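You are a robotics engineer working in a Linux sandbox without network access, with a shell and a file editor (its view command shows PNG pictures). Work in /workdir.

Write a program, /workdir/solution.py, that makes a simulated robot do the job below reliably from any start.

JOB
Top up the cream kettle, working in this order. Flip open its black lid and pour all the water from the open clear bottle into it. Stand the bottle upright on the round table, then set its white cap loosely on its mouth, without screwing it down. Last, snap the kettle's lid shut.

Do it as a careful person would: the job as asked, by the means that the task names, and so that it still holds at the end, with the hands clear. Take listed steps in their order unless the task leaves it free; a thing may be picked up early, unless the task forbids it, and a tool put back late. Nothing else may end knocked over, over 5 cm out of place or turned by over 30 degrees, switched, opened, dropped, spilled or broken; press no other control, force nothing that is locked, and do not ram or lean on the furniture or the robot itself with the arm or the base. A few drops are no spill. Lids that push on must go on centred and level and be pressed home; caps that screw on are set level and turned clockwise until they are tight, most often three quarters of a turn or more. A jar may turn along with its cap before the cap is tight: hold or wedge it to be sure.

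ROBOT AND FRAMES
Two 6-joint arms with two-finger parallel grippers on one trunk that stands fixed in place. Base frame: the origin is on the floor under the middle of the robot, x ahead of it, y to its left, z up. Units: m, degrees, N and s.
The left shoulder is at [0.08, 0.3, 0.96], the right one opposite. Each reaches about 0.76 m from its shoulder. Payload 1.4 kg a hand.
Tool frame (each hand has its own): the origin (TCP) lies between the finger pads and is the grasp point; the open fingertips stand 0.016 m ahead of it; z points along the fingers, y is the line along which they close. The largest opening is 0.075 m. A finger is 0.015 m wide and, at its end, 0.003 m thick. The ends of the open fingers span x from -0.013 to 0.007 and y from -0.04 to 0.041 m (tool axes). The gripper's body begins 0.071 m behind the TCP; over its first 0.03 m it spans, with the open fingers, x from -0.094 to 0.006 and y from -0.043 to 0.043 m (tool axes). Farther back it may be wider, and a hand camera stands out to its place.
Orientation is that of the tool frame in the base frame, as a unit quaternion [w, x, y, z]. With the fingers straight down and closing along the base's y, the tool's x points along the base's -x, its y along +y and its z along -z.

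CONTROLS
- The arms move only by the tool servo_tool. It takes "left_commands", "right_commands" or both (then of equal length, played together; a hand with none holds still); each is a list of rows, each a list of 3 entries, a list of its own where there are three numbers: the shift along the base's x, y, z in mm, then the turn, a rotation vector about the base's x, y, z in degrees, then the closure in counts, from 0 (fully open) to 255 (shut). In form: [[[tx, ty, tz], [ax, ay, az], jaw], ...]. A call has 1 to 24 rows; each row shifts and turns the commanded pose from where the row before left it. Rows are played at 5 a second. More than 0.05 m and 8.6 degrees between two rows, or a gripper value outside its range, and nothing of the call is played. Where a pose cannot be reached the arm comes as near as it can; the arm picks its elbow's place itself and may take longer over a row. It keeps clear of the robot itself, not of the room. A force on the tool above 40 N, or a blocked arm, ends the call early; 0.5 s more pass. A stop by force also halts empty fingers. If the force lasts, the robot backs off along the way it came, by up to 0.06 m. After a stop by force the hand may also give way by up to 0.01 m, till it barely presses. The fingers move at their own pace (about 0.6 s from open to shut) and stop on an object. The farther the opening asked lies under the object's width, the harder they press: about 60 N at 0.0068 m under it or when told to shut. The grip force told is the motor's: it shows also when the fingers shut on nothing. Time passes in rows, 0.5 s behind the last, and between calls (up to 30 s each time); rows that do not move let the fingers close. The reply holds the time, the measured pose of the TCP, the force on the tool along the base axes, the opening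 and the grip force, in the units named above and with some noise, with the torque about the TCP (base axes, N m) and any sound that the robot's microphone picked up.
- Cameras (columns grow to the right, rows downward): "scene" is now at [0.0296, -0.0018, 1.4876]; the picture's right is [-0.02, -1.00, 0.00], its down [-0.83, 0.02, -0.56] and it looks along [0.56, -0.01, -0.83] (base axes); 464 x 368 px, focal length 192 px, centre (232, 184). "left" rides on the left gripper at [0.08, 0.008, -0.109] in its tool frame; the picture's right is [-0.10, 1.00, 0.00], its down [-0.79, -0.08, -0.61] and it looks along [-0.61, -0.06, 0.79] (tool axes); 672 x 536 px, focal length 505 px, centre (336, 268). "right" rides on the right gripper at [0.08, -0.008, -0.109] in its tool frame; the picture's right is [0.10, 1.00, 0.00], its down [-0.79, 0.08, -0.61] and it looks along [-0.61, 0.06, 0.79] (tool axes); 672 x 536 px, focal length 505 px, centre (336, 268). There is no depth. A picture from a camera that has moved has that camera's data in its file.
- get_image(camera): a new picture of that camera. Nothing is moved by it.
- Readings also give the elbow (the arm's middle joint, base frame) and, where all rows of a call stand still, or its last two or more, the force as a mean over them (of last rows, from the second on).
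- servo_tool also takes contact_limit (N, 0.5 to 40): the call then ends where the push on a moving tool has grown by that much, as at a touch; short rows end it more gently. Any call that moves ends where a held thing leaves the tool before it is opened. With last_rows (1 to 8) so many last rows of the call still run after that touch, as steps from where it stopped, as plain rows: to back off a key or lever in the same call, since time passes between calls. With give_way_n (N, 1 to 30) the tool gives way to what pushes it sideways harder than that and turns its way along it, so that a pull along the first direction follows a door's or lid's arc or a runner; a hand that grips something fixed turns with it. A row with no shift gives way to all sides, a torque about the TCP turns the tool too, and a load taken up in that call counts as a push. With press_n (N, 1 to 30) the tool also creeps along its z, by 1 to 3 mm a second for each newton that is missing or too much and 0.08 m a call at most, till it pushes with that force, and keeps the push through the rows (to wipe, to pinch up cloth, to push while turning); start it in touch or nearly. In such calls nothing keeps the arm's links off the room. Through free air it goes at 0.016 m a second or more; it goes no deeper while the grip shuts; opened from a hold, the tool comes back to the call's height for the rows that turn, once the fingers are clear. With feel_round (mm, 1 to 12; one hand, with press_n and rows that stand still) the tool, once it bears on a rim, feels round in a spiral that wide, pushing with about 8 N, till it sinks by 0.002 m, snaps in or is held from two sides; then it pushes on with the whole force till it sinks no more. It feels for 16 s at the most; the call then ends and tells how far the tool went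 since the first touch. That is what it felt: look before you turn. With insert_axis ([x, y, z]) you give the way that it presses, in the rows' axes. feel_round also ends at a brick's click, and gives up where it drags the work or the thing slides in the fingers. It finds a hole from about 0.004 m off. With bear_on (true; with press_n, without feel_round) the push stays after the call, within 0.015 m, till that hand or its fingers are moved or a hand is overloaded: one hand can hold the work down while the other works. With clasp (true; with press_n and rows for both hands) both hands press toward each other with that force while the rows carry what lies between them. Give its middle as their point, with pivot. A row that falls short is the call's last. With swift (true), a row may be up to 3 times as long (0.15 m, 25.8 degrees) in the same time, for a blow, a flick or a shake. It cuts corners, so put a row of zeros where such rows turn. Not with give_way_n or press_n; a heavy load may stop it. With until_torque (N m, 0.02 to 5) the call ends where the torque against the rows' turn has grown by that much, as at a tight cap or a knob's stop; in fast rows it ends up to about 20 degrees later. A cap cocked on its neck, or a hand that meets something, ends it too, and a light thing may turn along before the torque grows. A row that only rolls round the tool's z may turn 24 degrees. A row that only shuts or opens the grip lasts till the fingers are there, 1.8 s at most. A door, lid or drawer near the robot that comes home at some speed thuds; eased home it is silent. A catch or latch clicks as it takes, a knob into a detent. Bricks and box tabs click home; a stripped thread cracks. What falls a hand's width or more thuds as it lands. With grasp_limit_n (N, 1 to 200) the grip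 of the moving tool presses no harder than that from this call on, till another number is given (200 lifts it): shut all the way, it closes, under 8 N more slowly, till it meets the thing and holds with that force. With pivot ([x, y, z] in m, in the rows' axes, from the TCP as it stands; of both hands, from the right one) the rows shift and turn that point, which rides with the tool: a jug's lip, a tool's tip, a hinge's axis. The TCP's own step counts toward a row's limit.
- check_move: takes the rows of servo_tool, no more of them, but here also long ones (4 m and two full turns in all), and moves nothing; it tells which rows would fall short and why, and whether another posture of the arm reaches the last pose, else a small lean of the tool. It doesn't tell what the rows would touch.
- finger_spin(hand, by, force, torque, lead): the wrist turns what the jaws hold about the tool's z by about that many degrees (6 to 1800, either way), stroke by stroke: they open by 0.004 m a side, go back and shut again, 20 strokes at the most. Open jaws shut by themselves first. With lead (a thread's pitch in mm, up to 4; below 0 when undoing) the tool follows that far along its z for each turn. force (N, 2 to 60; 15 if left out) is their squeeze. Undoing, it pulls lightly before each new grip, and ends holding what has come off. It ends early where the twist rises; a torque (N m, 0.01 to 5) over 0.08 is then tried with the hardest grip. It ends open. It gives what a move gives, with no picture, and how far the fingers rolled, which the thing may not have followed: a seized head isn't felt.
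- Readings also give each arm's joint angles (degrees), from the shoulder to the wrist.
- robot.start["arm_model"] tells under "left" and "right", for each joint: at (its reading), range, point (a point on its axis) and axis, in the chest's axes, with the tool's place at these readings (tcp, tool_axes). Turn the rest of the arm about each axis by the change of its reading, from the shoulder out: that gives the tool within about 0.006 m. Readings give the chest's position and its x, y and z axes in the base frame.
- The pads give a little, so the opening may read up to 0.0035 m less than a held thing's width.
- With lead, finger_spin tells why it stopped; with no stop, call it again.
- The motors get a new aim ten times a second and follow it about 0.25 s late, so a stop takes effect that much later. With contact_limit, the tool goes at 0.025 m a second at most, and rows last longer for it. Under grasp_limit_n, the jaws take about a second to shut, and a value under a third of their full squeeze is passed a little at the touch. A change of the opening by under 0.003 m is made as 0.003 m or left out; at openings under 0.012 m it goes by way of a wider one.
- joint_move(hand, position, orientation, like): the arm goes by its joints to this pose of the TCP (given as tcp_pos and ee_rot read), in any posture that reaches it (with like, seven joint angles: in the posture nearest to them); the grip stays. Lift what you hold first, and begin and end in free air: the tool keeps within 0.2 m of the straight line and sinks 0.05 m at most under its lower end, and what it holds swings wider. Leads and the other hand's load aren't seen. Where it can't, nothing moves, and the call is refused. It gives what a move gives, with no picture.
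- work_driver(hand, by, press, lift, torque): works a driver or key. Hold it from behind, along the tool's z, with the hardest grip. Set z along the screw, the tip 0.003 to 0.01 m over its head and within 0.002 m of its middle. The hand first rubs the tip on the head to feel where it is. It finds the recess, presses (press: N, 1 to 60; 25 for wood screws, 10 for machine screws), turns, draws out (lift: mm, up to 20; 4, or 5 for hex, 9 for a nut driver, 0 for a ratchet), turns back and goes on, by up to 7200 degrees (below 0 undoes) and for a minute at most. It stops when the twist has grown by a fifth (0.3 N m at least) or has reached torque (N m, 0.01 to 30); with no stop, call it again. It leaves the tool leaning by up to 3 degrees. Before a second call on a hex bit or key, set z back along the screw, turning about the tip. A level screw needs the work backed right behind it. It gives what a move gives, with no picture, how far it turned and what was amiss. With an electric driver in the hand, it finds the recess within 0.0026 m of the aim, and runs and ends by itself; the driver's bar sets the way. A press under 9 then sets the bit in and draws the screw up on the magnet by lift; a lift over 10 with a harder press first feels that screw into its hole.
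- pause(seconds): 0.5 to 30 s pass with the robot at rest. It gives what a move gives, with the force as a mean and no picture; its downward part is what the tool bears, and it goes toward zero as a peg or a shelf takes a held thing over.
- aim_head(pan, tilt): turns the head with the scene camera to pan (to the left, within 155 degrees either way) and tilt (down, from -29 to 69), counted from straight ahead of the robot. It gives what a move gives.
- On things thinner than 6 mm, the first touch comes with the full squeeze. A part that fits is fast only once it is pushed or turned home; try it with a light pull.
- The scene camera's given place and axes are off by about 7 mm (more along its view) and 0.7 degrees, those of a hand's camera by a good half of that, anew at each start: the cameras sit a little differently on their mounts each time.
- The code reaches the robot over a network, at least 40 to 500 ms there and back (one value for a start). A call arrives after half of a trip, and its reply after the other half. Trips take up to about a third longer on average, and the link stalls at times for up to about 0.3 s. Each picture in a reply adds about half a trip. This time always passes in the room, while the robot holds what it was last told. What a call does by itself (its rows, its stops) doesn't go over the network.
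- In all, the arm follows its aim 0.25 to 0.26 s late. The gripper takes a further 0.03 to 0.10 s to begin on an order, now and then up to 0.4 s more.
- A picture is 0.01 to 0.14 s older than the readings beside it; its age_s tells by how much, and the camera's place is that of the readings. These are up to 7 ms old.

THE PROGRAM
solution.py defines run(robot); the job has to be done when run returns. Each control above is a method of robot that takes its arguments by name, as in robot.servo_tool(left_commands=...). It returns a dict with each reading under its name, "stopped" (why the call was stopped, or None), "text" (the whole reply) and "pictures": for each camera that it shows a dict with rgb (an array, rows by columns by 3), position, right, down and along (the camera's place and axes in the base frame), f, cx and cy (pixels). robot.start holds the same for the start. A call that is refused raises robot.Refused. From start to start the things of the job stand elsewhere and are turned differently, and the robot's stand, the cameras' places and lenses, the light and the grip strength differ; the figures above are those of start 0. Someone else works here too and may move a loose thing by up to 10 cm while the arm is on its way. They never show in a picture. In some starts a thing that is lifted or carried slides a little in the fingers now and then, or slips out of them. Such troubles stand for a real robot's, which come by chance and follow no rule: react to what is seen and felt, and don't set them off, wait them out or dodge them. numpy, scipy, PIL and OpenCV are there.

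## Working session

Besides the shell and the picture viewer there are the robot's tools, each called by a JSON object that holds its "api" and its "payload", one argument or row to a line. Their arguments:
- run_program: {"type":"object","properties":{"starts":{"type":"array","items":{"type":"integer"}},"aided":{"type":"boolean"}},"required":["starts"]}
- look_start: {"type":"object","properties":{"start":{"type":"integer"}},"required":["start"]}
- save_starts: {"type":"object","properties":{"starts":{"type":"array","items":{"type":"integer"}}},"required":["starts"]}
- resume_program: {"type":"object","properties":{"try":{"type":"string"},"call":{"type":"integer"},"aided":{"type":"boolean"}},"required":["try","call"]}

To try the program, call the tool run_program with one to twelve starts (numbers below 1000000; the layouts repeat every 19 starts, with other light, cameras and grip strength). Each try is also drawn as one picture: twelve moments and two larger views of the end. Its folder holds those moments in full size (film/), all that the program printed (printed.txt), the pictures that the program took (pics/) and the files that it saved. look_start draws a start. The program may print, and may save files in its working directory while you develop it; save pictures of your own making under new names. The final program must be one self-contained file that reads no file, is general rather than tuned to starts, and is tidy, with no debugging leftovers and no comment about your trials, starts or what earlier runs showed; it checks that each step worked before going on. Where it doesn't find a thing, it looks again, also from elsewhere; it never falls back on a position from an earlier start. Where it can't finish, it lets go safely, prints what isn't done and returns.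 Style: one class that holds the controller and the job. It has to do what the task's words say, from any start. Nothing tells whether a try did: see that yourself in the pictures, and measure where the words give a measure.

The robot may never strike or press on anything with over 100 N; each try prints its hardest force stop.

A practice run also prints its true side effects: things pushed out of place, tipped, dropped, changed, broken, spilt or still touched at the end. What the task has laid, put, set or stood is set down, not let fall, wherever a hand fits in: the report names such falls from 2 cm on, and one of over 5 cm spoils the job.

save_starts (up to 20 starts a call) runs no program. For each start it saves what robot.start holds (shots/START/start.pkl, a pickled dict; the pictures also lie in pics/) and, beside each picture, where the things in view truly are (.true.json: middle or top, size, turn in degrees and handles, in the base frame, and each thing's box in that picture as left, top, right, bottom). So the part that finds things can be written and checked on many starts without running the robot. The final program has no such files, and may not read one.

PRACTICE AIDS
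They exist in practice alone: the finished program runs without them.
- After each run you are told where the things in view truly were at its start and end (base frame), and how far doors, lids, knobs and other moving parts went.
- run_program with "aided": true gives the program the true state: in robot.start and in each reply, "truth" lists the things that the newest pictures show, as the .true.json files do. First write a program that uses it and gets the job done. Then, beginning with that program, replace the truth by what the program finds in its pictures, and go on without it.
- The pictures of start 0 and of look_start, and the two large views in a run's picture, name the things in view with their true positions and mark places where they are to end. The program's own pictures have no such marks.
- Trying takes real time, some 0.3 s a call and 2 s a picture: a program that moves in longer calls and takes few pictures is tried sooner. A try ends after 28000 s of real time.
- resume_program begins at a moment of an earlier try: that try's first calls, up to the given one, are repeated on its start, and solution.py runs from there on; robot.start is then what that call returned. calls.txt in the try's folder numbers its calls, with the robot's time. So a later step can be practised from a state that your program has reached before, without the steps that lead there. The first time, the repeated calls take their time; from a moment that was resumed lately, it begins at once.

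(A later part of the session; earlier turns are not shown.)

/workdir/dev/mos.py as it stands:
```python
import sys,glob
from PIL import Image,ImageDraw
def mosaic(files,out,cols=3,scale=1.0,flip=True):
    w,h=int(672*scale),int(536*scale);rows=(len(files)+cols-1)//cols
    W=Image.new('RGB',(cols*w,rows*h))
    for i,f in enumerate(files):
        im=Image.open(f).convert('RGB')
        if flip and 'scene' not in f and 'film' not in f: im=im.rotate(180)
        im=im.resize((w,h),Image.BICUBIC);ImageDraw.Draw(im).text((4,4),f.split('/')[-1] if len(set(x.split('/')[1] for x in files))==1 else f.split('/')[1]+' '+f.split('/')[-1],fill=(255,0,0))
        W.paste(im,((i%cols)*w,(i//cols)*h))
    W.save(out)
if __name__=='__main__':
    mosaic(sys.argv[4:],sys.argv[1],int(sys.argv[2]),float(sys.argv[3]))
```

```bash
cd /workdir; awk '/>> stand_bottle/{exit} {print}' runs/028_start31/trace.txt | cut -c1-250 | grep -v "^      lag" | head -230
```

```text
>> survey
#1 pic left
#2 t2.4 servo_tool left n5 p[0.364 0.343 0.987] F[ 3.6 -1.   0. ] T[0.01 0.02 0.05] w0.075 g0.1   
#3 t4.4 servo_tool left n6 p[0.359 0.38  1.09 ] F[3.  0.4 2.3] T[ 0.01  0.06 -0.07] w0.075 g0.1   
#4 pic right
#5 t6.6 servo_tool right n5 p[ 0.368 -0.34   0.979] F[ 1.2  1.1 -0.9] T[-0.02 -0.05 -0.06] w0.075 g0.1   
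#6 t8.6 servo_tool right n6 p[ 0.36  -0.38   1.088] F[ 0.3 -0.3 -3.2] T[-0.02 -0.01  0.02] w0.075 g0.2   
#7 t10.0 aim_head right n0 p[ 0.36  -0.38   1.088] F[-0.2  0.5 -1.2] T[-0.02 -0.03  0.05] w0.075 g0.0   
#8 pic scene
>> find
#9 t14.0 servo_tool left n8 p[0.45  0.238 0.965] F[0.5 1.4 1.7] T[0.02 0.08 0.  ] w0.075 g0.2   
#10 pic left
   look left ('kettle', 0.597) table:0.69 cap:0.65 lid:0.50 | jump left 11.5/4.2 table 4.4/0.0 kettle 5.3/0.2 bottle 4.3/0.0 cap 3.7/0.0 lid 5.3/0.2 | err kettle[ 3. -9.  0.] bottle[ -1. -11.   0.] cap[-0. -9.  0.] lid 0.0 -0.0
#11 t17.2 servo_tool left n4 p[0.448 0.28  0.932] F[ 7.  -0.4  1.2] T[-0.01  0.08  0.02] w0.075 g0.0   
#12 pic left
   look left ('kettle', 0.597) table:0.78 bottle:0.85 cap:0.65 | jump left 2.8/0.3 table 1.5/0.0 bottle 3.1/0.0 cap 1.3/0.0 | err kettle[ 3. -8.  0.] bottle[-4. -9.  0.] cap[-1. -8.  0.] lid 0.0 -0.0
#13 t21.6 servo_tool left n10 p[0.352 0.383 1.087] F[ 1.7  0.  -1.2] T[ 0.05 -0.12 -0.05] w0.075 g0.2   
#14 t24.8 servo_tool right n12 p[ 0.355 -0.194  0.888] F[ 1.4 -0.8  1.5] T[-0.03  0.06 -0.08] w0.075 g0.0   
#15 pic right
   look right ('kettle', 0.597) table:0.78 cap:0.50 kettle:0.54 | jump right 10.6/3.8 table 3.9/0.0 kettle 2.9/0.3 bottle 5.3/0.0 cap 5.5/0.0 lid 2.9/0.3 | err kettle[ 1. -6.  0.] bottle[-9. -7.  0.] cap[-5. -4.  0.] lid 0.0 -0.0
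#16 t29.4 servo_tool right n9 p[ 0.567 -0.214  0.929] F[-7.4 -0.5 -1.6] T[-0.05 -0.08  0.07] w0.075 g0.0   
#17 pic right
   look right ('bottle', 0.597) table:0.70 bottle:0.80 | jump right 5.8/0.8 table 1.6/0.0 kettle 1.0/0.2 bottle 1.6/0.0 cap 1.4/0.0 lid 1.0/0.2 | err kettle[ 2. -5.  0.] bottle[-8. -7.  0.] cap[-4. -4.  0.] lid 0.0 -0.0
#18 t32.3 servo_tool right n6 p[ 0.432 -0.184  0.906] F[7.3 2.7 0.4] T[-0.07  0.11 -0.1 ] w0.075 g0.0   
#19 pic right
   look right ('cap', 0.597) table:0.67 kettle:0.57 bottle:0.95 cap:0.56 | jump right 3.2/0.7 cap 1.1/0.0 | err kettle[ 2. -5.  0.] bottle[-8. -7.  0.] cap[-5. -3.  0.] lid 0.0 -0.0
<< find  51.2s
<< survey  77.5s
== survey19 after call 19
>> open_lid
   plan [('left', np.float64(2.89), array([  1.,  43.,  70.,  29., -56.,  46.]), array([-20.,  15., 140., -60., -14.,  94.]))] 0.2s
#20 t36.2 servo_tool right n10 p[ 0.37  -0.372  1.097] F[-1.9  1.6 -4.8] T[ 0.   -0.08  0.03] w0.075 g0.1   
#21 t38.6 servo_tool left n8 p[0.459 0.253 0.982] F[-1.6  0.9  0.5] T[0.   0.07 0.03] w0.075 g0.1   
#22 pic left
   look left ('kettle', 0.13) table:0.75 bottle:0.93 cap:0.62 lid:0.54 | jump left 1.5/0.2 | err kettle[ 2. -5.  0.] bottle[-8. -7.  0.] cap[-5. -3.  0.] lid 0.0 -0.0
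#23 t42.0 servo_tool left n7 p[0.395 0.152 1.013] F[ 0.5  0.9 -2.7] T[-0.04 -0.02 -0.05] w0.075 g0.0   
#24 pic left
   look left ('kettle', 0.13) table:0.70 kettle:0.86 lid:0.67 | jump left 2.5/0.4 | err kettle[ 2. -6.  0.] bottle[-7. -8.  0.] cap[-4. -4.  0.] lid 0.0 -0.0
!! open_lid Failure('the kettle has been moved')
>> withdraw
#25 t45.0 pause right n0 p[ 0.37  -0.373  1.098] F[-0.3  0.2 -1.7] T[-0.02 -0.05  0.08] w0.075 g0.1   
#26 t46.2 servo_tool left n2 p[0.395 0.152 1.013] F[ 0.4  1.2 -1.9] T[-0.03 -0.05 -0.05] w0.075 g0.0   
#27 t47.3 servo_tool right n2 p[ 0.37  -0.373  1.099] F[ 0.2  0.3 -2. ] T[-0.04 -0.02 -0.01] w0.075 g0.1   
#28 t49.9 servo_tool left n9 p[0.357 0.381 1.089] F[ 3.4 -0.7  1.9] T[-0.01  0.03  0.06] w0.075 g0.1   
<< withdraw  11.8s
== withdraw28 after call 28
>> find
#29 t52.7 servo_tool left n10 p[0.461 0.151 0.958] F[-7.5  4.7 -1.7] T[-0.01  0.11 -0.06] w0.075 g0.0   
#30 pic left
   look left ('kettle', 0.597) table:0.77 kettle:0.77 lid:0.73 | jump left 2.0/0.2 | err kettle[ 3. -6.  0.] bottle[-7. -8.  0.] cap[-4. -4.  0.] lid 0.0 -0.0
#31 t56.9 servo_tool left n10 p[0.36  0.38  1.092] F[2.  0.1 1.2] T[ 0.02 -0.05  0.02] w0.075 g0.1   
#32 t59.7 servo_tool right n10 p[ 0.583 -0.214  0.969] F[-11.8  -2.8  -3.8] T[ 0.01  0.   -0.01] w0.075 g0.0   
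#33 pic right
   look right ('bottle', 0.597) table:0.59 bottle:0.78 | jump right 3.1/0.4 | err kettle[ 3. -6.  0.] bottle[-6. -8.  0.] cap[-4. -4.  0.] lid 0.0 -0.0
#34 t62.7 servo_tool right n7 p[ 0.443 -0.203  0.906] F[5.8 1.  0.4] T[-0.04  0.07 -0.06] w0.075 g0.0   
#35 pic right
   look right ('cap', 0.597) table:0.75 kettle:0.87 bottle:0.93 cap:0.57 | jump right 2.8/0.3 | err kettle[ 2. -6.  0.] bottle[-6. -8.  0.] cap[-4. -4.  0.] lid 0.0 -0.0
<< find  28.9s
>> open_lid
   plan [('right', np.float64(2.77), array([ 39.,  58.,  65., -24.,  15.,  -2.]), array([ 31.,  65.,  44., -12.,  29.,  42.])), ('left', np.float64(2.96), array([-12.,  22., 128., -55.,  -1.,   0.]), array([-15.,  26., 111., -41.,   2.,  -0.]))] 4.2s
#36 t70.6 servo_tool right n11 p[ 0.371 -0.373  1.097] F[ 1.7  1.2 -0.2] T[-0.01 -0.08  0.  ] w0.075 g0.0   
#37 t73.2 servo_tool left n9 p[0.47  0.164 1.008] F[-2.2  2.4 -0.5] T[-0.02 -0.01 -0.08] w0.075 g0.0   
#38 pic left
   look left ('kettle', 0.13) table:0.73 kettle:0.81 lid:0.65 | jump left 1.3/0.2 | err kettle[ 3. -6.  0.] bottle[-6. -8.  0.] cap[-3. -4.  0.] lid 0.0 -0.0
#39 t76.9 servo_tool left n9 p[0.358 0.381 1.092] F[ 5.1 -0.1  4.2] T[0.03 0.   0.07] w0.075 g0.0   
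#40 t80.8 servo_tool right n16 p[0.481 0.077 0.967] F[-2.5 -2.2 -2.6] T[ 0.04  0.04 -0.07] w0.075 g0.1   
#41 pic right
   look right ('kettle', 0.13) table:0.81 kettle:0.69 lid:0.58 | jump right 6.5/0.6 table 2.3/0.0 kettle 2.5/0.1 bottle 2.2/0.0 cap 2.3/0.0 lid 2.5/0.1 | err kettle[ 1. -8.  0.] bottle[ -7. -10.   0.] cap[-4. -7.  0.] lid 0.0 -0.0
#42 t85.0 servo_tool right n10 p[0.531 0.135 0.957] F[ 5.   4.2 -0.7] T[-0.04  0.13  0.01] w0.075 g0.0   
#43 pic right
   look right ('kettle',) kettle:0.64 lid:0.85 | jump right 4.3/0.8 bottle 1.1/0.0 cap 1.0/0.0 | err kettle[ 1. -9.  0.] bottle[ -6. -10.   0.] cap[-4. -7.  0.] lid 0.0 -0.0
#44 t87.5 servo_tool right n6 p[0.556 0.163 0.976] F[-4.7 -5.3  1. ] T[ 0.08 -0.06  0.08] w0.075 g0.1   
   off before [-7.306 -2.889 -2.742  0.015 -0.66  -0.248] base [ 1.363 -3.061  7.616]
#45 t88.9 servo_tool right n3 p[0.555 0.166 0.968] F[-4.8 -4.2  0.6] T[ 0.01 -0.07  0.05] w0.075 g0.0   
   off after [ 0.134 -0.337 -0.697 -0.155  0.219 -0.04 ] base [-0.138 -0.772 -0.036]
#46 pic right
   look right ('kettle',) lid:0.84 | jump right 4.4/0.5 | err kettle[ 1. -9.  0.] bottle[ -6. -11.   0.] cap[-4. -8.  0.] lid 0.0 -0.0
#47 t91.4 servo_tool right n6 p[0.569 0.193 0.966] F[-5.6 -5.4  0.7] T[ 0.04 -0.12  0.05] w0.075 g0.1   
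   off before [-1.559 -1.109 -0.773 -0.169 -0.325 -0.193] base [ 0.584 -1.091  1.651]
#48 t92.8 servo_tool right n3 p[0.568 0.194 0.965] F[-5.8 -5.6  0. ] T[ 0.01 -0.1   0.03] w0.075 g0.0   
   off after [-0.565  0.626 -0.05   0.235 -0.113 -0.165] base [-0.493  0.388  0.566]
#49 t97.9 servo_tool right n2 p[0.568 0.195 0.966] F[ 0.3 -1.2  2. ] T[-0.04  0.05  0.08] w0.023 g16.7   
#50 t101.5 servo_tool right n14 p[0.603 0.174 1.011] F[-12.2  -8.3  -0.5] T[ 0.09 -0.2   0.  ] w0.023 g16.8   
   off before [ 0.407  1.635  1.083  0.408 -0.094 -0.39 ] base [-0.67   1.727  0.762]
   off after [ 0.407  1.635  1.083  0.408 -0.094 -0.39 ] base [-0.67   1.727  0.762]
#51 t103.0 servo_tool left n2 p[0.358 0.381 1.091] F[1.3 0.6 2. ] T[ 0.01  0.   -0.02] w0.0 g43.4   
#52 t106.2 servo_tool left n12 p[0.524 0.206 0.954] F[1.2 0.  1.6] T[ 0.    0.08 -0.03] w0.0 g42.6   
   off before [-3.666  3.074 -1.032 -0.111 -0.333 -0.143] base [-0.014  3.155  3.742]
#53 t107.5 servo_tool left n3 p[0.523 0.202 0.951] F[-1.   1.4 -0.6] T[-0.06 -0.06 -0.07] w0.0 g43.3   
   off after [-0.329 -0.634 -0.115 -0.199 -0.152  0.045] base [-0.223 -0.6    0.338]
#54 t109.9 servo_tool left n8 p[0.58  0.189 0.944] F[-3.5  0.9  1.2] T[-0.04 -0.04 -0.04] w0.0 g42.4   
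   off before [ 0.078 -2.01  -1.66  -0.116 -0.159 -0.034] base [-2.063 -1.595  0.067]
   off after [ 0.078 -2.01  -1.66  -0.116 -0.159 -0.034] base [-2.063 -1.595  0.067]
#55 t111.2 servo_tool right n2 p[0.603 0.174 1.012] F[-2.  -1.7  0.6] T[-0.04 -0.06  0.04] w0.05 g0.1   
#56 t113.4 servo_tool right n7 p[0.584 0.12  1.008] F[10.6  6.  -1. ] T[-0.04  0.12 -0.05] w0.05 g0.1   
#57 t117.8 servo_tool right n18 p[ 0.374 -0.372  1.1  ] F[2.8 0.2 3.4] T[ 0.02 -0.07 -0.02] w0.05 g0.0   
#58 t120.7 servo_tool left n11 p[0.626 0.159 0.983] F[-7.2  2.3 -0.2] T[-0.01 -0.17 -0.06] w0.0 g42.9   
#59 t122.9 servo_tool left n7 p[0.56  0.176 0.978] F[ 4.6 -0.6 -1.3] T[ 0.02  0.04 -0.03] w0.0 g42.7   
#60 t124.4 servo_tool left n2 p[0.559 0.176 0.98 ] F[ 1.3 -1.3 -1.5] T[-0.01  0.    0.  ] w0.0745 g0.0   
#61 t125.8 servo_tool right n2 p[ 0.372 -0.372  1.099] F[1.4 1.3 0.1] T[-0.02 -0.01 -0.06] w0.075 g0.1   
>> lid_is_open left
#62 t128.8 servo_tool left n11 p[0.455 0.162 1.022] F[0.3 1.9 0.7] T[-0.02  0.   -0.09] w0.0745 g0.3   
#63 pic left
   look left ('kettle', 0.13) table:0.56 kettle:0.81 lid:0.76 | jump left 2.6/0.2 kettle 1.2/0.0 lid 1.2/0.0 | err kettle[ 2. -9.  0.] bottle[ -6. -11.   0.] cap[-4. -8.  0.] lid 82.0 82.0
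<< lid_is_open True 9.9s
<< open_lid  163.1s
== open_lid63 after call 63
>> pour
>> pick_bottle
#64 t132.7 servo_tool left n9 p[0.358 0.383 1.093] F[ 3.7 -0.3  3.4] T[ 0.03 -0.04  0.07] w0.0745 g0.1   
   pour_plan right 0.125 1.51 0.6s
   pour_plan right 0.112 1.23 0.4s
   pour_plan right 0.097 0.54 0.4s
#65 t137.0 servo_tool right n11 p[ 0.592 -0.21   0.949] F[-6.4 -1.2 -4. ] T[ 0.   -0.03 -0.12] w0.075 g0.1   
#66 pic right
   look right ('bottle', 0.13) table:0.62 bottle:0.78 | jump right 4.1/0.2 | err kettle[ 2. -9.  0.] bottle[ -6. -11.   0.] cap[-4. -8.  0.] lid 82.0 82.0
#67 t141.3 servo_tool right n13 p[ 0.676 -0.262  0.866] F[-8.4  3.1  3.9] T[ 0.02  0.06 -0.08] w0.075 g0.1   
#68 pic right
   look right ('bottle',) kettle:0.93 lid:0.67 bottle:0.64 | jump right 4.9/0.3 table 1.3/0.0 bottle 1.9/0.0 cap 1.5/0.0 | err kettle[  1. -10.   0.] bottle[ -8. -12.   0.] cap[-5. -9.  0.] lid 82.0 82.0
#69 t144.1 servo_tool right n6 p[ 0.692 -0.238  0.865] F[-6.2 -0.3  2.7] T[-0.05 -0.08  0.05] w0.075 g0.1   
   off before [-5.172 -1.767 -3.381  0.411 -0.136 -1.14 ] base [-0.174 -3.65   5.287]
#70 t145.4 servo_tool right n3 p[ 0.694 -0.234  0.861] F[-1.9  0.9  1.2] T[-0.02 -0.07  0.01] w0.075 g0.0   
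   off after [-1.416 -1.214  0.503  0.043 -0.099 -0.201] base [ 1.324 -0.167  1.397]
#71 pic right
   look right ('bottle',) kettle:0.89 lid:0.62 bottle:0.60 | jump right 3.1/0.3 | err kettle[  1. -10.   0.] bottle[ -8. -13.   0.] cap[-5. -9.  0.] lid 82.0 82.0
#72 t148.5 servo_tool right n8 p[ 0.716 -0.188  0.859] F[-8.4  0.   2.6] T[-0.06 -0.13  0.04] w0.075 g0.0   
   off before [-1.292  0.193 -0.238 -0.328 -0.056 -0.293] base [-0.266 -0.063  1.299]
   off after [-1.292  0.193 -0.238 -0.328 -0.056 -0.293] base [-0.266 -0.063  1.299]
#73 t150.3 servo_tool right n2 p[ 0.717 -0.188  0.857] F[ 1.4 -1.6  0.8] T[0.06 0.04 0.09] w0.0595 g29.4   
#74 t153.5 servo_tool right n11 p[ 0.722 -0.188  0.926] F[10.2 -0.1 -2.2] T[0.01 0.12 0.02] w0.0348 g0.2 stopped in row 11 (right hand): the held thing left the tool; the commanded pose is now the measured one  stopped in row 11 (right hand): the hel
!! pick_bottle Failure('the right hand was stopped (stopped in row 11 (right hand): the held thing left the tool; the commanded pose is now the measured one)')
!! pour Failure('the right hand was stopped (stopped in row 11 (right hand): the held thing left the tool; the commanded pose is now the measured one)')
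>> withdraw
#75 t155.3 pause right n0 p[ 0.722 -0.188  0.925] F[0.4 0.  0.3] T[-0.01 -0.04  0.02] w0.0 g43.8   
#76 t156.4 servo_tool left n2 p[0.358 0.384 1.092] F[-0.5 -0.5 -0.3] T[0.01 0.04 0.03] w0.0745 g0.0   
#77 t158.0 servo_tool right n2 p[ 0.722 -0.188  0.925] F[ 0.1 -1.1 -0.3] T[-0.04  0.01 -0.01] w0.0747 g0.1   
#78 t160.3 servo_tool right n8 p[ 0.692 -0.236  0.938] F[ 6.5 -0.1 -1.7] T[-0.01  0.04 -0.04] w0.0747 g0.0   
#79 t164.3 servo_tool right n16 p[ 0.375 -0.371  1.1  ] F[3.2 0.6 1.7] T[-0.01 -0.04  0.08] w0.0747 g0.0   
<< withdraw  31.1s
== withdraw79 after call 79
>> find
#80 t167.0 servo_tool left n10 p[0.464 0.155 0.955] F[-2.6  1.9 -0.7] T[-0.03  0.09 -0.06] w0.0745 g0.1   
#81 pic left
   look left ('kettle', 0.597) table:0.64 kettle:0.71 lid:0.86 | jump left 1.3/0.1 | err kettle[  1. -10.   0.] bottle[ 12. -16.   0.] cap[-5. -9.  0.] lid 82.0 82.0
#82 t171.6 servo_tool left n10 p[0.361 0.386 1.091] F[5.  1.1 6. ] T[-0.01  0.03 -0.03] w0.0745 g0.1   
#83 t174.5 servo_tool right n11 p[ 0.597 -0.208  0.971] F[-13.3  -2.4  -4.5] T[ 0.04 -0.07 -0.03] w0.0747 g0.1   
#84 pic right
   look right ('bottle', 0.597) table:0.47 bottle:0.78 | jump right 2.7/0.2 bottle 19.2/0.0 | err kettle[  1. -10.   0.] bottle[ -7. -12.   0.] cap[-5. -9.  0.] lid 82.0 82.0
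#85 t177.6 servo_tool right n7 p[ 0.441 -0.202  0.907] F[ 6.  -0.4  2.2] T[-0.03  0.06 -0.03] w0.0747 g0.1   
#86 pic right
   look right ('cap', 0.597) table:0.74 kettle:0.88 bottle:0.94 cap:0.54 | jump right 1.7/0.3 | err kettle[  1. -10.   0.] bottle[ -7. -12.   0.] cap[-5. -9.  0.] lid 82.0 82.0
<< find  35.8s
>> pour
>> pick_bottle
#87 t181.3 servo_tool right n10 p[ 0.371 -0.369  1.099] F[-4.   0.9 -5.5] T[-0.05 -0.1   0.07] w0.0747 g0.0   
   pour_plan right 0.125 1.47 0.5s
   pour_plan right 0.112 1.29 0.4s
   pour_plan right 0.097 0.64 0.4s
#88 t185.3 servo_tool right n10 p[ 0.584 -0.206  0.963] F[-12.7  -3.7  -3.3] T[-0.01  0.01  0.03] w0.0747 g0.0   
#89 pic right
   look right ('bottle', 0.13) table:0.47 bottle:0.76 | jump right 2.0/0.1 | err kettle[  1. -11.   0.] bottle[ -7. -13.   0.] cap[-6. -9.  0.] lid 82.0 82.0
#90 t189.3 servo_tool right n12 p[ 0.641 -0.244  0.871] F[ 1.1 -0.1  1. ] T[-0.04  0.02 -0.02] w0.0747 g0.1   
#91 pic right
   look right ('bottle',) kettle:1.11 lid:0.70 bottle:0.70 | jump right 2.5/0.3 | err kettle[  1. -11.   0.] bottle[ -7. -13.   0.] cap[-6. -9.  0.] lid 82.0 82.0
#92 t192.0 servo_tool right n6 p[ 0.666 -0.222  0.87 ] F[-5.1  0.   2.7] T[-0.04 -0.12  0.05] w0.0747 g0.0   
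   off before [-6.72  -2.082 -3.006  0.161 -0.583 -0.949] base [-0.866 -3.355  6.82 ]
#93 t193.4 servo_tool right n3 p[ 0.667 -0.217  0.864] F[-4.4 -0.1  2.5] T[-0.04 -0.1   0.04] w0.0747 g0.0   
   off after [-1.31   0.37   0.818  0.065 -0.052  0.007] base [0.444 0.828 1.28 ]
#94 pic right
   look right ('bottle',) bottle:0.65 | jump right 2.2/0.4 | err kettle[  1. -11.   0.] bottle[ -7. -13.   0.] cap[-6. -9.  0.] lid 82.0 82.0
#95 t196.3 servo_tool right n7 p[ 0.703 -0.184  0.862] F[-8.8  0.2  4.6] T[-0.03 -0.14  0.01] w0.0747 g0.0   
   off before [-0.629  0.753 -0.48  -0.162 -0.053 -0.032] base [-0.827  0.302  0.645]
   off after [-0.629  0.753 -0.48  -0.162 -0.053 -0.032] base [-0.827  0.302  0.645]
#96 t198.1 servo_tool right n2 p[ 0.704 -0.184  0.861] F[-5.  -1.1  2.4] T[-0.06  0.06  0.04] w0.0616 g28.3   
#97 t201.2 servo_tool right n12 p[ 0.703 -0.184  0.897] F[-1.3  0.5 -5.9] T[-0.02 -0.08 -0.07] w0.0616 g28.4   
#98 t205.8 servo_tool left n18 p[ 0.588 -0.084  0.892] F[-8.2  5.9  0.4] T[0.01 0.04 0.03] w0.0745 g0.1   
#99 pic left
   look left ('bottle', 0.13) bottle:0.70 | jump left 1.3/0.1 bottle 3.0/0.6 | err kettle[  1. -11.   0.] bottle[-10. -14.   7.] cap[ -6. -10.   0.] lid 82.0 82.0
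#100 t211.2 servo_tool left n18 p[0.361 0.387 1.091] F[2.2 0.  2.2] T[ 0.05 -0.06  0.  ] w0.0745 g0.1   
   hold change [ 0.56  -1.177  1.391 -0.488  0.021  0.   ] grasp [-0.007  0.     0.123] tilt 2.872082153163218 3
<< pick_bottle  97.3s
== pick_bottle100 after call 100
>> bring_to_kettle
   pour_plan right 0.123 1.56 0.4s
#101 t217.6 servo_tool right n24 p[0.467 0.113 1.021] F[-2.3 -3.7 -2.2] T[ 0.04 -0.02  0.09] w0.0616 g27.9   
#102 t221.7 servo_tool right n17 p[0.449 0.203 0.964] F[-0.6 -0.5 -2.5] T[ 0.    0.11 -0.04] w0.0614 g28.6   
>> weigh right
<< weigh 3.245153237009375 0.0s
   off before [3.644 4.619 0.12  0.133 1.549 0.228] base [-3.319  3.257 -3.607]
#103 t223.0 servo_tool right n3 p[0.452 0.2   0.968] F[ 0.8  1.3 -2.1] T[-0.08  0.12 -0.06] w0.0614 g28.2   
   off after [-0.308  0.693  0.413 -0.002  0.082  0.122] base [-0.194  0.787  0.299]
#104 t226.4 servo_tool left n13 p[0.413 0.325 1.004] F[-2.  -0.5  0.3] T[ 0.06 -0.03  0.03] w0.0745 g0.0   
#105 pic left
   look left ('bottle', 0.13) table:0.73 kettle:0.48 cap:0.41 lid:0.80 bottle:0.77 | jump left 4.3/0.4 table 2.5/0.0 kettle 2.4/0.1 bottle 9.2/0.3 cap 1.8/0.0 lid 2.4/0.1 | err kettle[  3. -13.   0.] bottle[ 3. -9.  2.] cap[ -5. -11.   0.] lid 82.0 8
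#106 t230.9 servo_tool left n13 p[0.358 0.384 1.084] F[ 0.4 -1.7 -1.9] T[-0.02  0.04 -0.07] w0.0745 g0.0   
   hold change [ 0.469 -0.141 -7.937 -0.198 -0.057 -0.   ] grasp [-0.007 -0.     0.131] tilt 0.14458065248647473 1
#107 pic scene
   look scene ('kettle',) table:0.76 kettle:0.95 lid:0.69 | jump | err kettle[  2. -13.   0.] bottle[ 2. -9.  2.] cap[ -5. -11.   0.] lid 82.0 82.0
<< bring_to_kettle  59.1s
== bring_to_kettle107 after call 107
#108 t235.6 servo_tool right n16 p[0.498 0.197 0.998] F[-10.9 -10.4  -4.4] T[ 0.03 -0.27 -0.02] w0.0614 g28.5   
#109 t237.1 pause right n0 p[0.498 0.196 0.999] F[-3.3 -5.1 -3.7] T[ 0.02 -0.17 -0.03] w0.0614 g28.1   
>> weigh right
<< weigh 2.576005122334768 0.0s
#110 t239.1 servo_tool right n6 p[0.505 0.197 0.994] F[-6.9 -6.7 -4.5] T[-0.01 -0.24 -0.05] w0.0614 g28.2   
#111 t240.6 pause right n0 p[0.505 0.197 0.995] F[-5.6 -4.8 -5. ] T[ 0.   -0.27 -0.04] w0.0614 g27.9   
>> weigh right
<< weigh 2.512329700459128 0.0s
#112 t242.5 servo_tool right n6 p[0.513 0.198 0.999] F[-7.2 -6.3 -5.8] T[ 0.01 -0.25 -0.05] w0.0614 g28.1   
#113 t244.0 pause right n0 p[0.514 0.198 0.999] F[-6.3 -5.8 -5.6] T[ 0.02 -0.27 -0.06] w0.0614 g28.1   
>> weigh right
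<< weigh 2.456947333247869 0.0s
#114 t245.8 servo_tool right n5 p[0.517 0.199 1.   ] F[-5.7 -4.2 -4.3] T[-0.03 -0.27 -0.04] w0.0614 g27.8   
#115 t247.3 pause right n0 p[0.517 0.199 1.   ] F[-6.3 -4.5 -4.8] T[-0.02 -0.27 -0.03] w0.0614 g27.7   
>> weigh right
<< weigh 2.428786201029505 0.0s
#116 t249.1 servo_tool right n5 p[0.521 0.198 1.001] F[-14.4 -10.2  -5.5] T[-0.12 -0.25 -0.05] w0.0614 g27.5   
#117 t250.6 pause right n0 p[0.521 0.198 1.001] F[-7.7 -5.4 -4.3] T[-0.02 -0.3  -0.08] w0.0614 g28.1   
>> weigh right
<< weigh 2.5098435355863096 0.0s
#118 t252.3 servo_tool right n5 p[0.524 0.2   1.004] F[-8.6 -6.4 -5.5] T[-0.07 -0.32 -0.04] w0.0614 g27.8   
#119 t253.9 pause right n0 p[0.524 0.2   1.004] F[-7.9 -6.2 -4.7] T[-0.05 -0.28 -0.04] w0.0614 g27.2   
>> weigh right
<< weigh 2.5476206324141124 0.0s
#120 t255.6 servo_tool right n5 p[0.529 0.199 1.009] F[-1.2  0.3 -2.4] T[-0.09 -0.25 -0.05] w0.0614 g27.7   
#121 t257.2 pause right n0 p[0.529 0.199 1.008] F[-1.3 -1.  -2.4] T[-0.1  -0.22 -0.04] w0.0614 g27.9   
>> weigh right
<< weigh 2.4132218352405848 0.0s
#122 t258.9 servo_tool right n5 p[0.531 0.202 1.013] F[-14.1  -9.8  -5.4] T[-0.04 -0.31 -0.06] w0.0614 g27.3   
#123 t260.4 pause right n0 p[0.531 0.202 1.013] F[-8.4 -5.  -3.4] T[-0.1  -0.26 -0.09] w0.0614 g27.9   
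```

```bash
cd /workdir; awk '/>> pour/{p=1} />> bring_to/{exit} p' runs/028_start32/trace.txt | cut -c1-250 | grep -v "^      lag" | head -60; echo; echo ======; awk '/>> pour/{p=1} />> stand_bottle/{exit} p' runs/028_start36/trace.txt | cut -c1-250 | grep -v "^      lag\|weigh\|pause" | head -150
```

```text
>> pour
>> pick_bottle
#46 t90.6 servo_tool right n12 p[ 0.348 -0.384  1.087] F[ 3.2 -0.9  2.9] T[-0.04 -0.03 -0.07] w0.0742 g0.1   
   pour_plan left 0.125 2.61 0.3s
   pour_plan left 0.112 2.44 0.3s
   pour_plan left 0.097 2.39 0.3s
   pour_plan right 0.112 2.42 0.5s
   pour_plan right 0.097 2.39 0.4s
#47 t94.9 servo_tool right n9 p[ 0.316 -0.322  0.963] F[ 6.2 -1.9  2.3] T[ 0.01 -0.01 -0.04] w0.0742 g0.0   
#48 pic right
   look right ('bottle', 0.13) table:0.69 kettle:0.88 cap:0.70 bottle:0.75 | jump right 2.7/0.7 table 1.3/0.0 bottle 1.7/0.0 cap 1.4/0.0 | err kettle[16. 13.  0.] bottle[20.  9.  0.] cap[19.  9.  0.] lid 82.0 81.9
#49 t98.3 servo_tool right n10 p[ 0.36  -0.314  0.829] F[0.4 0.5 2.6] T[-0.02  0.09 -0.05] w0.0742 g0.1   
#50 pic right
   look right ('bottle',) table:0.90 kettle:0.83 bottle:0.79 | jump right 2.2/0.5 bottle 122.5/0.0 | err kettle[16. 13.  0.] bottle[ -6. 128.   0.] cap[19.  8.  0.] lid 82.0 81.9
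!! pick_bottle Failure('the bottle has been moved')
!! pour Failure('the bottle has been moved')
>> withdraw
#51 t100.6 pause right n0 p[ 0.36  -0.314  0.829] F[1.  0.  2.2] T[ 0.03  0.11 -0.02] w0.0742 g0.1   
#52 t101.6 servo_tool left n2 p[0.356 0.37  1.09 ] F[1.5 1.1 1. ] T[-0.07 -0.07  0.01] w0.0749 g0.1   
#53 t102.6 servo_tool right n2 p[ 0.359 -0.314  0.829] F[0.4 0.1 2.2] T[ 0.03  0.05 -0.09] w0.0742 g0.0   
#54 t106.0 servo_tool right n13 p[ 0.343 -0.386  1.081] F[-0.8 -0.9 -4.3] T[ 0.   -0.08  0.04] w0.0742 g0.0   
<< withdraw  16.4s
== withdraw54 after call 54
>> find
#55 t109.0 servo_tool left n12 p[0.532 0.106 0.973] F[-1.3  1.7  0. ] T[-0.01  0.08 -0.05] w0.0749 g0.0   
#56 pic left
   look left ('kettle', 0.597) table:0.44 kettle:0.71 lid:0.51 | jump left 1.8/0.4 | err kettle[15. 13.  0.] bottle[ -6. 129.   0.] cap[18.  9.  0.] lid 82.0 81.9
#57 t113.1 servo_tool left n11 p[0.356 0.368 1.093] F[3.6 0.  3. ] T[ 0.07 -0.03  0.09] w0.0749 g0.0   
#58 t115.9 servo_tool right n11 p[ 0.314 -0.244  0.972] F[ 3.  -0.9  1.9] T[-0.07 -0.02 -0.01] w0.0742 g0.1   
#59 pic right
   look right ('bottle', 0.597) table:0.80 kettle:0.93 cap:0.78 bottle:0.66 | jump right 2.5/0.4 bottle 122.6/0.0 | err kettle[15. 14.  0.] bottle[21.  9.  0.] cap[19.  9.  0.] lid 82.0 81.9
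#60 t118.5 servo_tool right n5 p[ 0.306 -0.281  0.873] F[0.4 1.6 2.1] T[ 0.01  0.06 -0.05] w0.0742 g0.1   
#61 pic right
   look right ('cap', 0.597) table:0.65 kettle:0.94 bottle:0.79 cap:0.68 | jump right 1.1/0.2 | err kettle[15. 14.  0.] bottle[20.  9.  0.] cap[19.  9.  0.] lid 82.0 81.9
<< find  33.7s
>> pour
>> pick_bottle
#62 t122.2 servo_tool right n11 p[ 0.34  -0.381  1.081] F[-2.3  0.8 -4.2] T[-0.08 -0.01  0.03] w0.0742 g0.0   
   pour_plan left 0.125 2.46 0.3s
   pour_plan left 0.112 2.44 0.3s
   pour_plan left 0.097 2.34 0.3s
   pour_plan right 0.112 2.25 0.5s
   pour_plan right 0.097 2.28 0.4s
#63 t128.2 servo_tool left n17 p[ 0.345 -0.122  0.957] F[-5.7  9.4 -3.4] T[-0.04  0.02  0.02] w0.0749 g0.1   
#64 pic left
   look left ('bottle', 0.13) table:0.58 bottle:0.63 | jump left 3.9/0.5 | err kettle[15. 14.  0.] bottle[20.  9.  0.] cap[19.  9.  0.] lid 82.0 81.9
#65 t131.3 servo_tool left n9 p[ 0.363 -0.186  0.842] F[ 0.4 -0.5  2.9] T[ 0.01  0.09 -0.05] w0.0749 g0.1   
#66 pic left
   look left ('bottle',) bottle:0.65 | jump left 4.4/0.8 | err kettle[15. 14.  0.] bottle[20.  9.  0.] cap[19.  9.  0.] lid 82.0 81.9
#67 t133.9 servo_tool left n7 p[ 0.387 -0.217  0.831] F[-2.2  2.8  1.5] T[-0.05 -0.06  0.02] w0.0749 g0.0   
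   off before [-6.624 -2.002 -1.838  0.07  -0.82  -0.095] base [-1.588 -1.22   6.874]
#68 t135.1 servo_tool left n3 p[ 0.387 -0.216  0.824] F[-3.2  3.3  1.5] T[-0.08 -0.03  0.01] w0.0749 g0.0   
   off after [ 0.311 -1.079  0.06   0.034  0.01  -0.062] base [-0.85  -0.665 -0.316]
#69 pic left
   look left ('bottle',) bottle:0.68 | jump left 2.7/0.5 | err kettle[15. 14.  0.] bottle[20.  9.  0.] cap[19.  9.  0.] lid 82.0 81.9
#70 t137.9 servo_tool left n8 p[ 0.42  -0.254  0.814] F[-4.7  7.2  3.3] T[-0.07 -0.06  0.03] w0.0749 g0.2   
   off before [-2.289 -0.121  0.367 -0.101 -0.157 -0.175] base [ 0.505 -0.81   2.116]
#71 t139.1 servo_tool left n3 p[ 0.42  -0.254  0.814] F[-1.1  2.7  2.1] T[-0.01 -0.05  0.02] w0.0749 g0.0   
#72 t140.4 servo_tool left n3 p[ 0.419 -0.254  0.811] F[-2.3  1.3  2. ] T[0.03 0.03 0.05] w0.0749 g0.0   
   off after [ 0.346 -0.005  0.683 -0.069  0.134 -0.134] base [ 0.357 -0.444 -0.511]

======
>> pour
>> pick_bottle
#34 t73.6 servo_tool right n12 p[ 0.357 -0.38   1.093] F[ 4.6 -1.7  4.5] T[0.01 0.04 0.03] w0.0749 g0.1   
   pour_plan right 0.125 1.6 1.1s
   pour_plan right 0.112 1.97 0.8s
   pour_plan right 0.097 2.0 1.0s
#35 t79.1 servo_tool right n11 p[ 0.565 -0.184  0.926] F[-6.4 -1.7 -0.9] T[-0.01 -0.06 -0.06] w0.0749 g0.0   
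#36 pic right
   look right ('bottle', 0.13) table:0.59 bottle:0.82 | jump right 1.1/0.2 | err kettle[6. 2. 0.] bottle[8. 3. 0.] cap[8. 1. 0.] lid 82.0 82.0
#37 t82.6 servo_tool right n8 p[ 0.638 -0.159  0.843] F[ 0.4 -0.5  3.5] T[0.01 0.1  0.01] w0.0749 g0.1   
#38 pic right
   look right ('bottle',) bottle:0.61 | jump | err kettle[6. 2. 0.] bottle[7. 2. 0.] cap[7. 1. 0.] lid 82.0 82.0
#39 t85.6 servo_tool right n6 p[ 0.674 -0.148  0.83 ] F[-5.6 -1.7  1.9] T[ 0.01 -0.04  0.05] w0.0749 g0.1   
   off before [-5.631  0.421 -0.147 -0.082 -0.573 -0.132] base [1.177 0.723 5.477]
#40 t87.2 servo_tool right n3 p[ 0.673 -0.149  0.826] F[-2.3 -1.   1.9] T[-0.05  0.03  0.01] w0.0749 g0.1   
   off after [-0.848 -0.356  0.002  0.003 -0.244 -0.162] base [ 0.3   -0.292  0.819]
#41 pic right
   look right ('bottle',) bottle:0.59 | jump right 1.1/0.2 | err kettle[6. 2. 0.] bottle[7. 2. 0.] cap[7. 1. 0.] lid 82.0 82.0
#42 t90.6 servo_tool right n8 p[ 0.719 -0.139  0.815] F[-7.4 -1.   2.8] T[ 0.   -0.08 -0.06] w0.0749 g0.0   
   off before [-2.558 -0.522 -1.338 -0.072 -0.204 -0.108] base [-0.487 -0.657  2.817]
#43 t92.1 servo_tool right n3 p[ 0.72  -0.139  0.812] F[-6.2 -1.4  2.4] T[ 0.01 -0.05 -0.02] w0.0749 g0.1   
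   off after [ 0.522 -0.13   0.35  -0.073 -0.205 -0.105] base [ 0.228 -0.078 -0.595]
#44 t94.0 servo_tool right n2 p[ 0.721 -0.138  0.812] F[-3.2 -1.1  2.2] T[-0.08  0.1   0.01] w0.0616 g30.1   
#45 t97.5 servo_tool right n13 p[ 0.718 -0.139  0.844] F[ 0.4 -0.6 -4.5] T[0.03 0.01 0.04] w0.0616 g30.6   
#46 t101.8 servo_tool left n16 p[ 0.381 -0.065  0.896] F[ 0.6 -0.7  1.6] T[ 0.05  0.07 -0.04] w0.0749 g0.0   
#47 pic left
   look left ('bottle', 0.13) table:0.79 kettle:0.67 bottle:0.84 | jump left 4.4/0.4 bottle 4.1/0.2 | err kettle[5. 2. 0.] bottle[5. 3. 2.] cap[7. 1. 0.] lid 82.0 82.0
#48 t107.5 servo_tool left n16 p[0.357 0.375 1.091] F[-0.1 -1.5 -2.8] T[ 0.03 -0.04  0.11] w0.0749 g0.1   
   hold change [ 1.193  0.462 -3.056  0.087  0.121  0.   ] grasp [-0.006 -0.     0.099] tilt 2.6889523926142482 3
<< pick_bottle  87.5s
== pick_bottle48 after call 48
>> bring_to_kettle
   pour_plan right 0.099 1.99 0.9s
!! bring_to_kettle Failure('the right hand has no clear way')
!! pour Failure('the right hand has no clear way')
>> withdraw
#50 t112.7 servo_tool left n2 p[0.358 0.375 1.091] F[-0.4 -0.6 -2. ] T[ 0.02 -0.01  0.05] w0.0749 g0.0   
<< withdraw  9.2s
== withdraw50 after call 50
>> find
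#51 t115.8 servo_tool left n11 p[0.424 0.073 0.994] F[-5.4  5.7 -3.7] T[ 0.    0.07 -0.06] w0.0749 g0.1   
#52 pic left
   look left ('kettle', 0.597) table:0.78 bottle:0.88 cap:0.49 kettle:0.71 lid:0.75 | jump left 3.3/0.2 bottle 2.6/0.3 | err kettle[5. 2. 0.] bottle[2. 3. 2.] cap[7. 1. 0.] lid 82.0 82.0
#53 t120.5 servo_tool left n8 p[ 0.371 -0.029  0.885] F[-4.1  5.6 -0.6] T[0.04 0.05 0.04] w0.0749 g0.0   
#54 pic left
   look left ('cap', 0.597) table:0.84 kettle:0.74 bottle:0.86 cap:0.57 | jump left 3.1/0.4 | err kettle[5. 3. 0.] bottle[2. 3. 2.] cap[7. 2. 0.] lid 82.0 82.0
<< find  23.8s
>> pour
>> bring_to_kettle
   pour_plan right 0.099 None 0.6s
>> set_down bottle
#55 t126.9 servo_tool right n7 p[ 0.619 -0.123  0.864] F[ 7.3  2.3 -6. ] T[0.   0.06 0.01] w0.0616 g30.1   
#56 t129.4 servo_tool left n7 p[ 0.403 -0.016  0.891] F[ 4.3 -4.8 -0.7] T[0.02 0.09 0.04] w0.0749 g0.0   
#57 pic left
   look left ('bottle', 0.13) table:0.66 kettle:0.61 bottle:0.63 | jump left 4.0/0.3 bottle 2.4/0.2 | err kettle[5. 2. 0.] bottle[4. 3. 1.] cap[7. 1. 0.] lid 82.0 82.0
#58 t134.6 servo_tool left n14 p[0.359 0.38  1.089] F[ 0.  -0.5 -2. ] T[ 0.03 -0.06  0.03] w0.0749 g0.0   
   hold change [ 0.775  0.37   1.482 -0.098 -0.16  -0.   ] grasp [-0.005 -0.001  0.097] tilt 1.8233809476580378 2
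#59 t136.3 servo_tool right n4 p[ 0.622 -0.124  0.868] F[0.9 0.3 0. ] T[-0.04  0.12 -0.06] w0.0616 g30.2   
   z 55.0 lean 1.0
#60 t138.1 servo_tool right n4 p[ 0.62  -0.124  0.853] F[ 1.5  0.5 -1. ] T[-0.02  0.14 -0.03] w0.0616 g29.8   
   z 39.9 lean 0.1
#61 t139.8 servo_tool right n4 p[ 0.617 -0.124  0.838] F[-2.8 -0.9 -0.5] T[0.04 0.09 0.  ] w0.0616 g30.1   
   z 25.1 lean 0.5
#62 t141.3 servo_tool right n3 p[ 0.617 -0.125  0.831] F[-2.2  0.1 -0.4] T[-0.02  0.05 -0.04] w0.0616 g29.7   
   z 18.0 lean 0.3
#63 t142.8 servo_tool right n3 p[ 0.618 -0.124  0.826] F[-4.2  0.3 -0.1] T[-0.03  0.11 -0.03] w0.0616 g29.9   
   z 13.0 lean 0.4
#64 t144.4 servo_tool right n3 p[ 0.618 -0.125  0.822] F[-7.3 -2.   1.3] T[-0.02  0.16 -0.07] w0.0616 g29.7   
   z 8.8 lean 0.5
#65 t145.9 servo_tool right n3 p[ 0.619 -0.124  0.82 ] F[-3.6 -0.2 -0.3] T[ 0.    0.08 -0.03] w0.0616 g29.8   
   z 7.1 lean 0.4
#66 t147.4 servo_tool right n3 p[ 0.619 -0.124  0.814] F[-3.1 -0.5 -0.4] T[-0.06  0.11 -0.07] w0.0616 g30.0   
   z 0.6 lean 0.5
#67 t148.9 servo_tool right n3 p[ 0.62  -0.124  0.813] F[-2.3  0.3 -0.6] T[-0.01  0.12 -0.01] w0.0616 g30.0   
   z -0.5 lean 0.4
#68 t150.3 servo_tool right n3 p[ 0.621 -0.124  0.812] F[-5.4 -1.   2.5] T[-0.04  0.19 -0.03] w0.0616 g30.2   
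   z -1.3 lean 0.3
#69 t151.9 servo_tool right n3 p[ 0.621 -0.123  0.812] F[ 0.9  0.  -4.3] T[ 0.   -0.02 -0.02] w0.0616 g30.5   
   z -0.7 lean 0.4
#70 t153.4 servo_tool right n2 p[ 0.63  -0.121  0.829] F[ 0.3  0.  -1.1] T[-0.04  0.08 -0.06] w0.0749 g0.0   
#71 t156.1 servo_tool right n9 p[ 0.568 -0.161  0.844] F[ 2.3  1.  -2.6] T[ 0.02  0.09 -0.04] w0.0749 g0.2   
<< set_down  90.3s
!! bring_to_kettle Failure('the right hand cannot pour from this grasp')
!! pour Failure('the right hand cannot pour from this grasp')
>> withdraw
#73 t159.4 servo_tool left n2 p[0.359 0.38  1.091] F[ 1.1 -1.2 -0.5] T[ 0.05 -0.03  0.05] w0.0749 g0.0   
#74 t160.7 servo_tool right n2 p[ 0.568 -0.161  0.844] F[ 2.9  0.5 -2.6] T[ 0.04  0.09 -0.07] w0.0749 g0.0   
#75 t164.5 servo_tool right n14 p[ 0.355 -0.38   1.088] F[-1.8  0.9 -4.5] T[-0.06 -0.04  0.04] w0.0749 g0.1   
<< withdraw  15.1s
== withdraw75 after call 75
>> find
#76 t167.4 servo_tool left n10 p[0.44  0.127 0.994] F[-3.8  2.8 -2.2] T[0.02 0.05 0.02] w0.0749 g0.0   
#77 pic left
   look left ('kettle', 0.597) table:0.76 bottle:0.85 cap:0.61 kettle:0.74 lid:0.61 | jump left 2.2/0.4 | err kettle[5. 3. 0.] bottle[7. 2. 0.] cap[7. 2. 0.] lid 82.0 82.0
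#78 t172.3 servo_tool left n10 p[0.362 0.378 1.096] F[2.5 0.  1. ] T[ 0.06 -0.07  0.04] w0.0749 g0.2   
#79 t175.2 servo_tool right n10 p[ 0.497 -0.167  0.982] F[-5.7 -1.7 -1.5] T[-0.04  0.07  0.03] w0.0749 g0.0   
#80 pic right
   look right ('bottle', 0.597) table:0.74 kettle:0.83 lid:0.61 bottle:0.72 | jump right 1.6/0.1 | err kettle[5. 3. 0.] bottle[6. 3. 0.] cap[7. 2. 0.] lid 82.0 82.0
#81 t178.4 servo_tool right n6 p[ 0.392 -0.199  0.906] F[3.8 2.4 0.5] T[-0.07  0.01 -0.03] w0.0749 g0.0   
#82 pic right
   look right ('cap', 0.597) table:0.71 kettle:0.80 bottle:0.78 cap:0.55 | jump | err kettle[5. 3. 0.] bottle[6. 3. 0.] cap[7. 2. 0.] lid 82.0 82.0
<< find  32.8s
>> pour
>> pick_bottle
#83 t182.3 servo_tool right n9 p[ 0.357 -0.38   1.091] F[-3.8  0.9 -5. ] T[ 0.   -0.05  0.04] w0.0749 g0.2   
   pour_plan right 0.125 1.53 0.8s
   pour_plan right 0.112 2.02 0.8s
   pour_plan right 0.097 1.96 0.8s
#84 t187.6 servo_tool right n10 p[ 0.502 -0.162  0.975] F[-3.1 -2.7 -0.7] T[0.02 0.08 0.06] w0.0749 g0.1   
#85 pic right
   look right ('bottle', 0.13) table:0.73 kettle:0.84 lid:0.66 bottle:0.73 | jump right 1.5/0.1 | err kettle[5. 3. 0.] bottle[6. 3. 0.] cap[7. 2. 0.] lid 82.0 82.0
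#86 t191.7 servo_tool right n10 p[ 0.555 -0.176  0.839] F[-3.5  0.5  3.6] T[-0.02  0.15 -0.08] w0.0749 g0.1   
#87 pic right
   look right ('bottle',) kettle:0.77 bottle:0.61 | jump right 2.7/0.6 | err kettle[5. 3. 0.] bottle[6. 3. 0.] cap[6. 2. 0.] lid 82.0 82.0
#88 t194.8 servo_tool right n6 p[ 0.583 -0.158  0.828] F[-4.2  0.1  2.5] T[ 0.   -0.07  0.02] w0.0749 g0.1   
   off before [-2.845 -3.213 -2.604  0.12  -0.784 -0.623] base [ 0.564 -3.629  3.422]
#89 t196.3 servo_tool right n3 p[ 0.583 -0.154  0.825] F[-1.7 -0.1  2.2] T[-0.03  0.01  0.07] w0.0749 g0.0   
   off after [-0.807 -0.046  0.752 -0.224  0.035 -0.3  ] base [0.767 0.536 0.585]
#90 pic right
   look right ('bottle',) kettle:0.82 bottle:0.54 | jump right 2.9/0.2 | err kettle[5. 3. 0.] bottle[6. 3. 0.] cap[6. 2. 0.] lid 82.0 82.0
#91 t199.8 servo_tool right n8 p[ 0.62  -0.12   0.815] F[-3.7 -0.5  1.9] T[ 0.01 -0.06  0.05] w0.0749 g0.0   
   off before [-3.488  1.706  1.1   -0.017  0.039 -0.363] base [0.507 2.552 3.085]
#92 t201.3 servo_tool right n3 p[ 0.62  -0.121  0.813] F[-1.5 -0.7  2.8] T[-0.06 -0.02  0.02] w0.0749 g0.0   
   off after [-1.097  1.098  0.734  0.062  0.192  0.219] base [0.112 1.476 0.87 ]
#93 t203.2 servo_tool right n2 p[ 0.62  -0.122  0.812] F[-2.  -1.3  2.7] T[-0.01  0.01  0.03] w0.0616 g28.9   
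#94 t206.5 servo_tool right n12 p[ 0.617 -0.122  0.85 ] F[ 1.4  0.1 -5.1] T[-0.05  0.01  0.04] w0.0616 g29.5   
#95 t210.6 servo_tool left n15 p[ 0.406 -0.013  0.888] F[ 0.3 -0.1  1.1] T[ 0.06  0.04 -0.04] w0.0749 g0.1   
#96 pic left
   look left ('bottle', 0.13) table:0.60 kettle:0.59 bottle:0.67 | jump left 1.6/0.3 bottle 2.7/0.5 | err kettle[5. 3. 0.] bottle[1. 3. 2.] cap[6. 2. 0.] lid 82.0 82.0
#97 t215.8 servo_tool left n14 p[0.362 0.375 1.091] F[-0.7 -0.5 -3.1] T[ 0.03 -0.07  0.1 ] w0.0749 g0.2   
   hold change [-0.881  0.056 -2.183 -0.382  0.329  0.   ] grasp [-0.005 -0.001  0.099] tilt 2.8996065705200262 3
<< pick_bottle  79.8s
== pick_bottle97 after call 97
>> bring_to_kettle
   pour_plan right 0.099 2.02 0.8s
#98 t223.3 servo_tool right n24 p[0.326 0.031 1.108] F[ 1.6 -9.2 -7.1] T[0.09 0.15 0.14] w0.0616 g29.0   
#99 t227.3 servo_tool right n15 p[0.475 0.185 0.927] F[ 1.1  5.3 -3.1] T[-0.07  0.01 -0.1 ] w0.0616 g29.2   
   off before [-4.172 -0.009 -1.697 -0.017  0.079  0.258] base [-0.577 -0.046  4.467]
   off after [-4.172 -0.009 -1.697 -0.017  0.079  0.258] base [-0.577 -0.046  4.467]
#100 t231.3 servo_tool left n15 p[0.444 0.338 0.97 ] F[-0.3 -0.4 -0.5] T[0.   0.01 0.  ] w0.0749 g0.1   
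#101 pic left
   look left ('bottle', 0.13) table:0.86 kettle:0.60 lid:0.70 bottle:0.66 | jump left 3.1/0.5 bottle 4.0/0.6 | err kettle[5. 3. 0.] bottle[4. 4. 1.] cap[7. 2. 0.] lid 82.0 82.0
#102 t236.8 servo_tool left n15 p[0.358 0.376 1.092] F[4.8 1.2 4.7] T[ 0.02  0.11 -0.01] w0.0749 g0.0   
   hold change [-1.647 -0.079 -2.665 -0.504 -0.165  0.   ] grasp [-0.003 -0.002  0.101] tilt 0.3771302046759329 1
#103 pic scene
   look scene ('kettle',) table:0.84 bottle:0.36 kettle:0.83 lid:0.55 | jump | err kettle[5. 3. 0.] bottle[3. 3. 0.] cap[7. 2. 0.] lid 82.0 82.0
<< bring_to_kettle  61.3s
== bring_to_kettle103 after call 103
#104 t242.2 servo_tool right n16 p[0.489 0.164 0.925] F[ 0.   0.7 -5.4] T[ 0.01 -0.16 -0.03] w0.0616 g28.6   
#106 t246.2 servo_tool right n7 p[0.501 0.171 0.946] F[-2.4 -1.7 -5. ] T[-0.09 -0.05  0.04] w0.0616 g29.0   
```

```bash
cd /workdir; python3 dev/mos.py /tmp/m.png 3 0.8 runs/028_start32/ov_048_right.jpg runs/028_start32/ov_050_right.jpg runs/028_start32/ov_059_right.jpg runs/028_start31/ov_010_left.jpg runs/028_start31/ov_015_right.jpg runs/028_start31/ov_022_left.jpg
```

```text
(no output)
```

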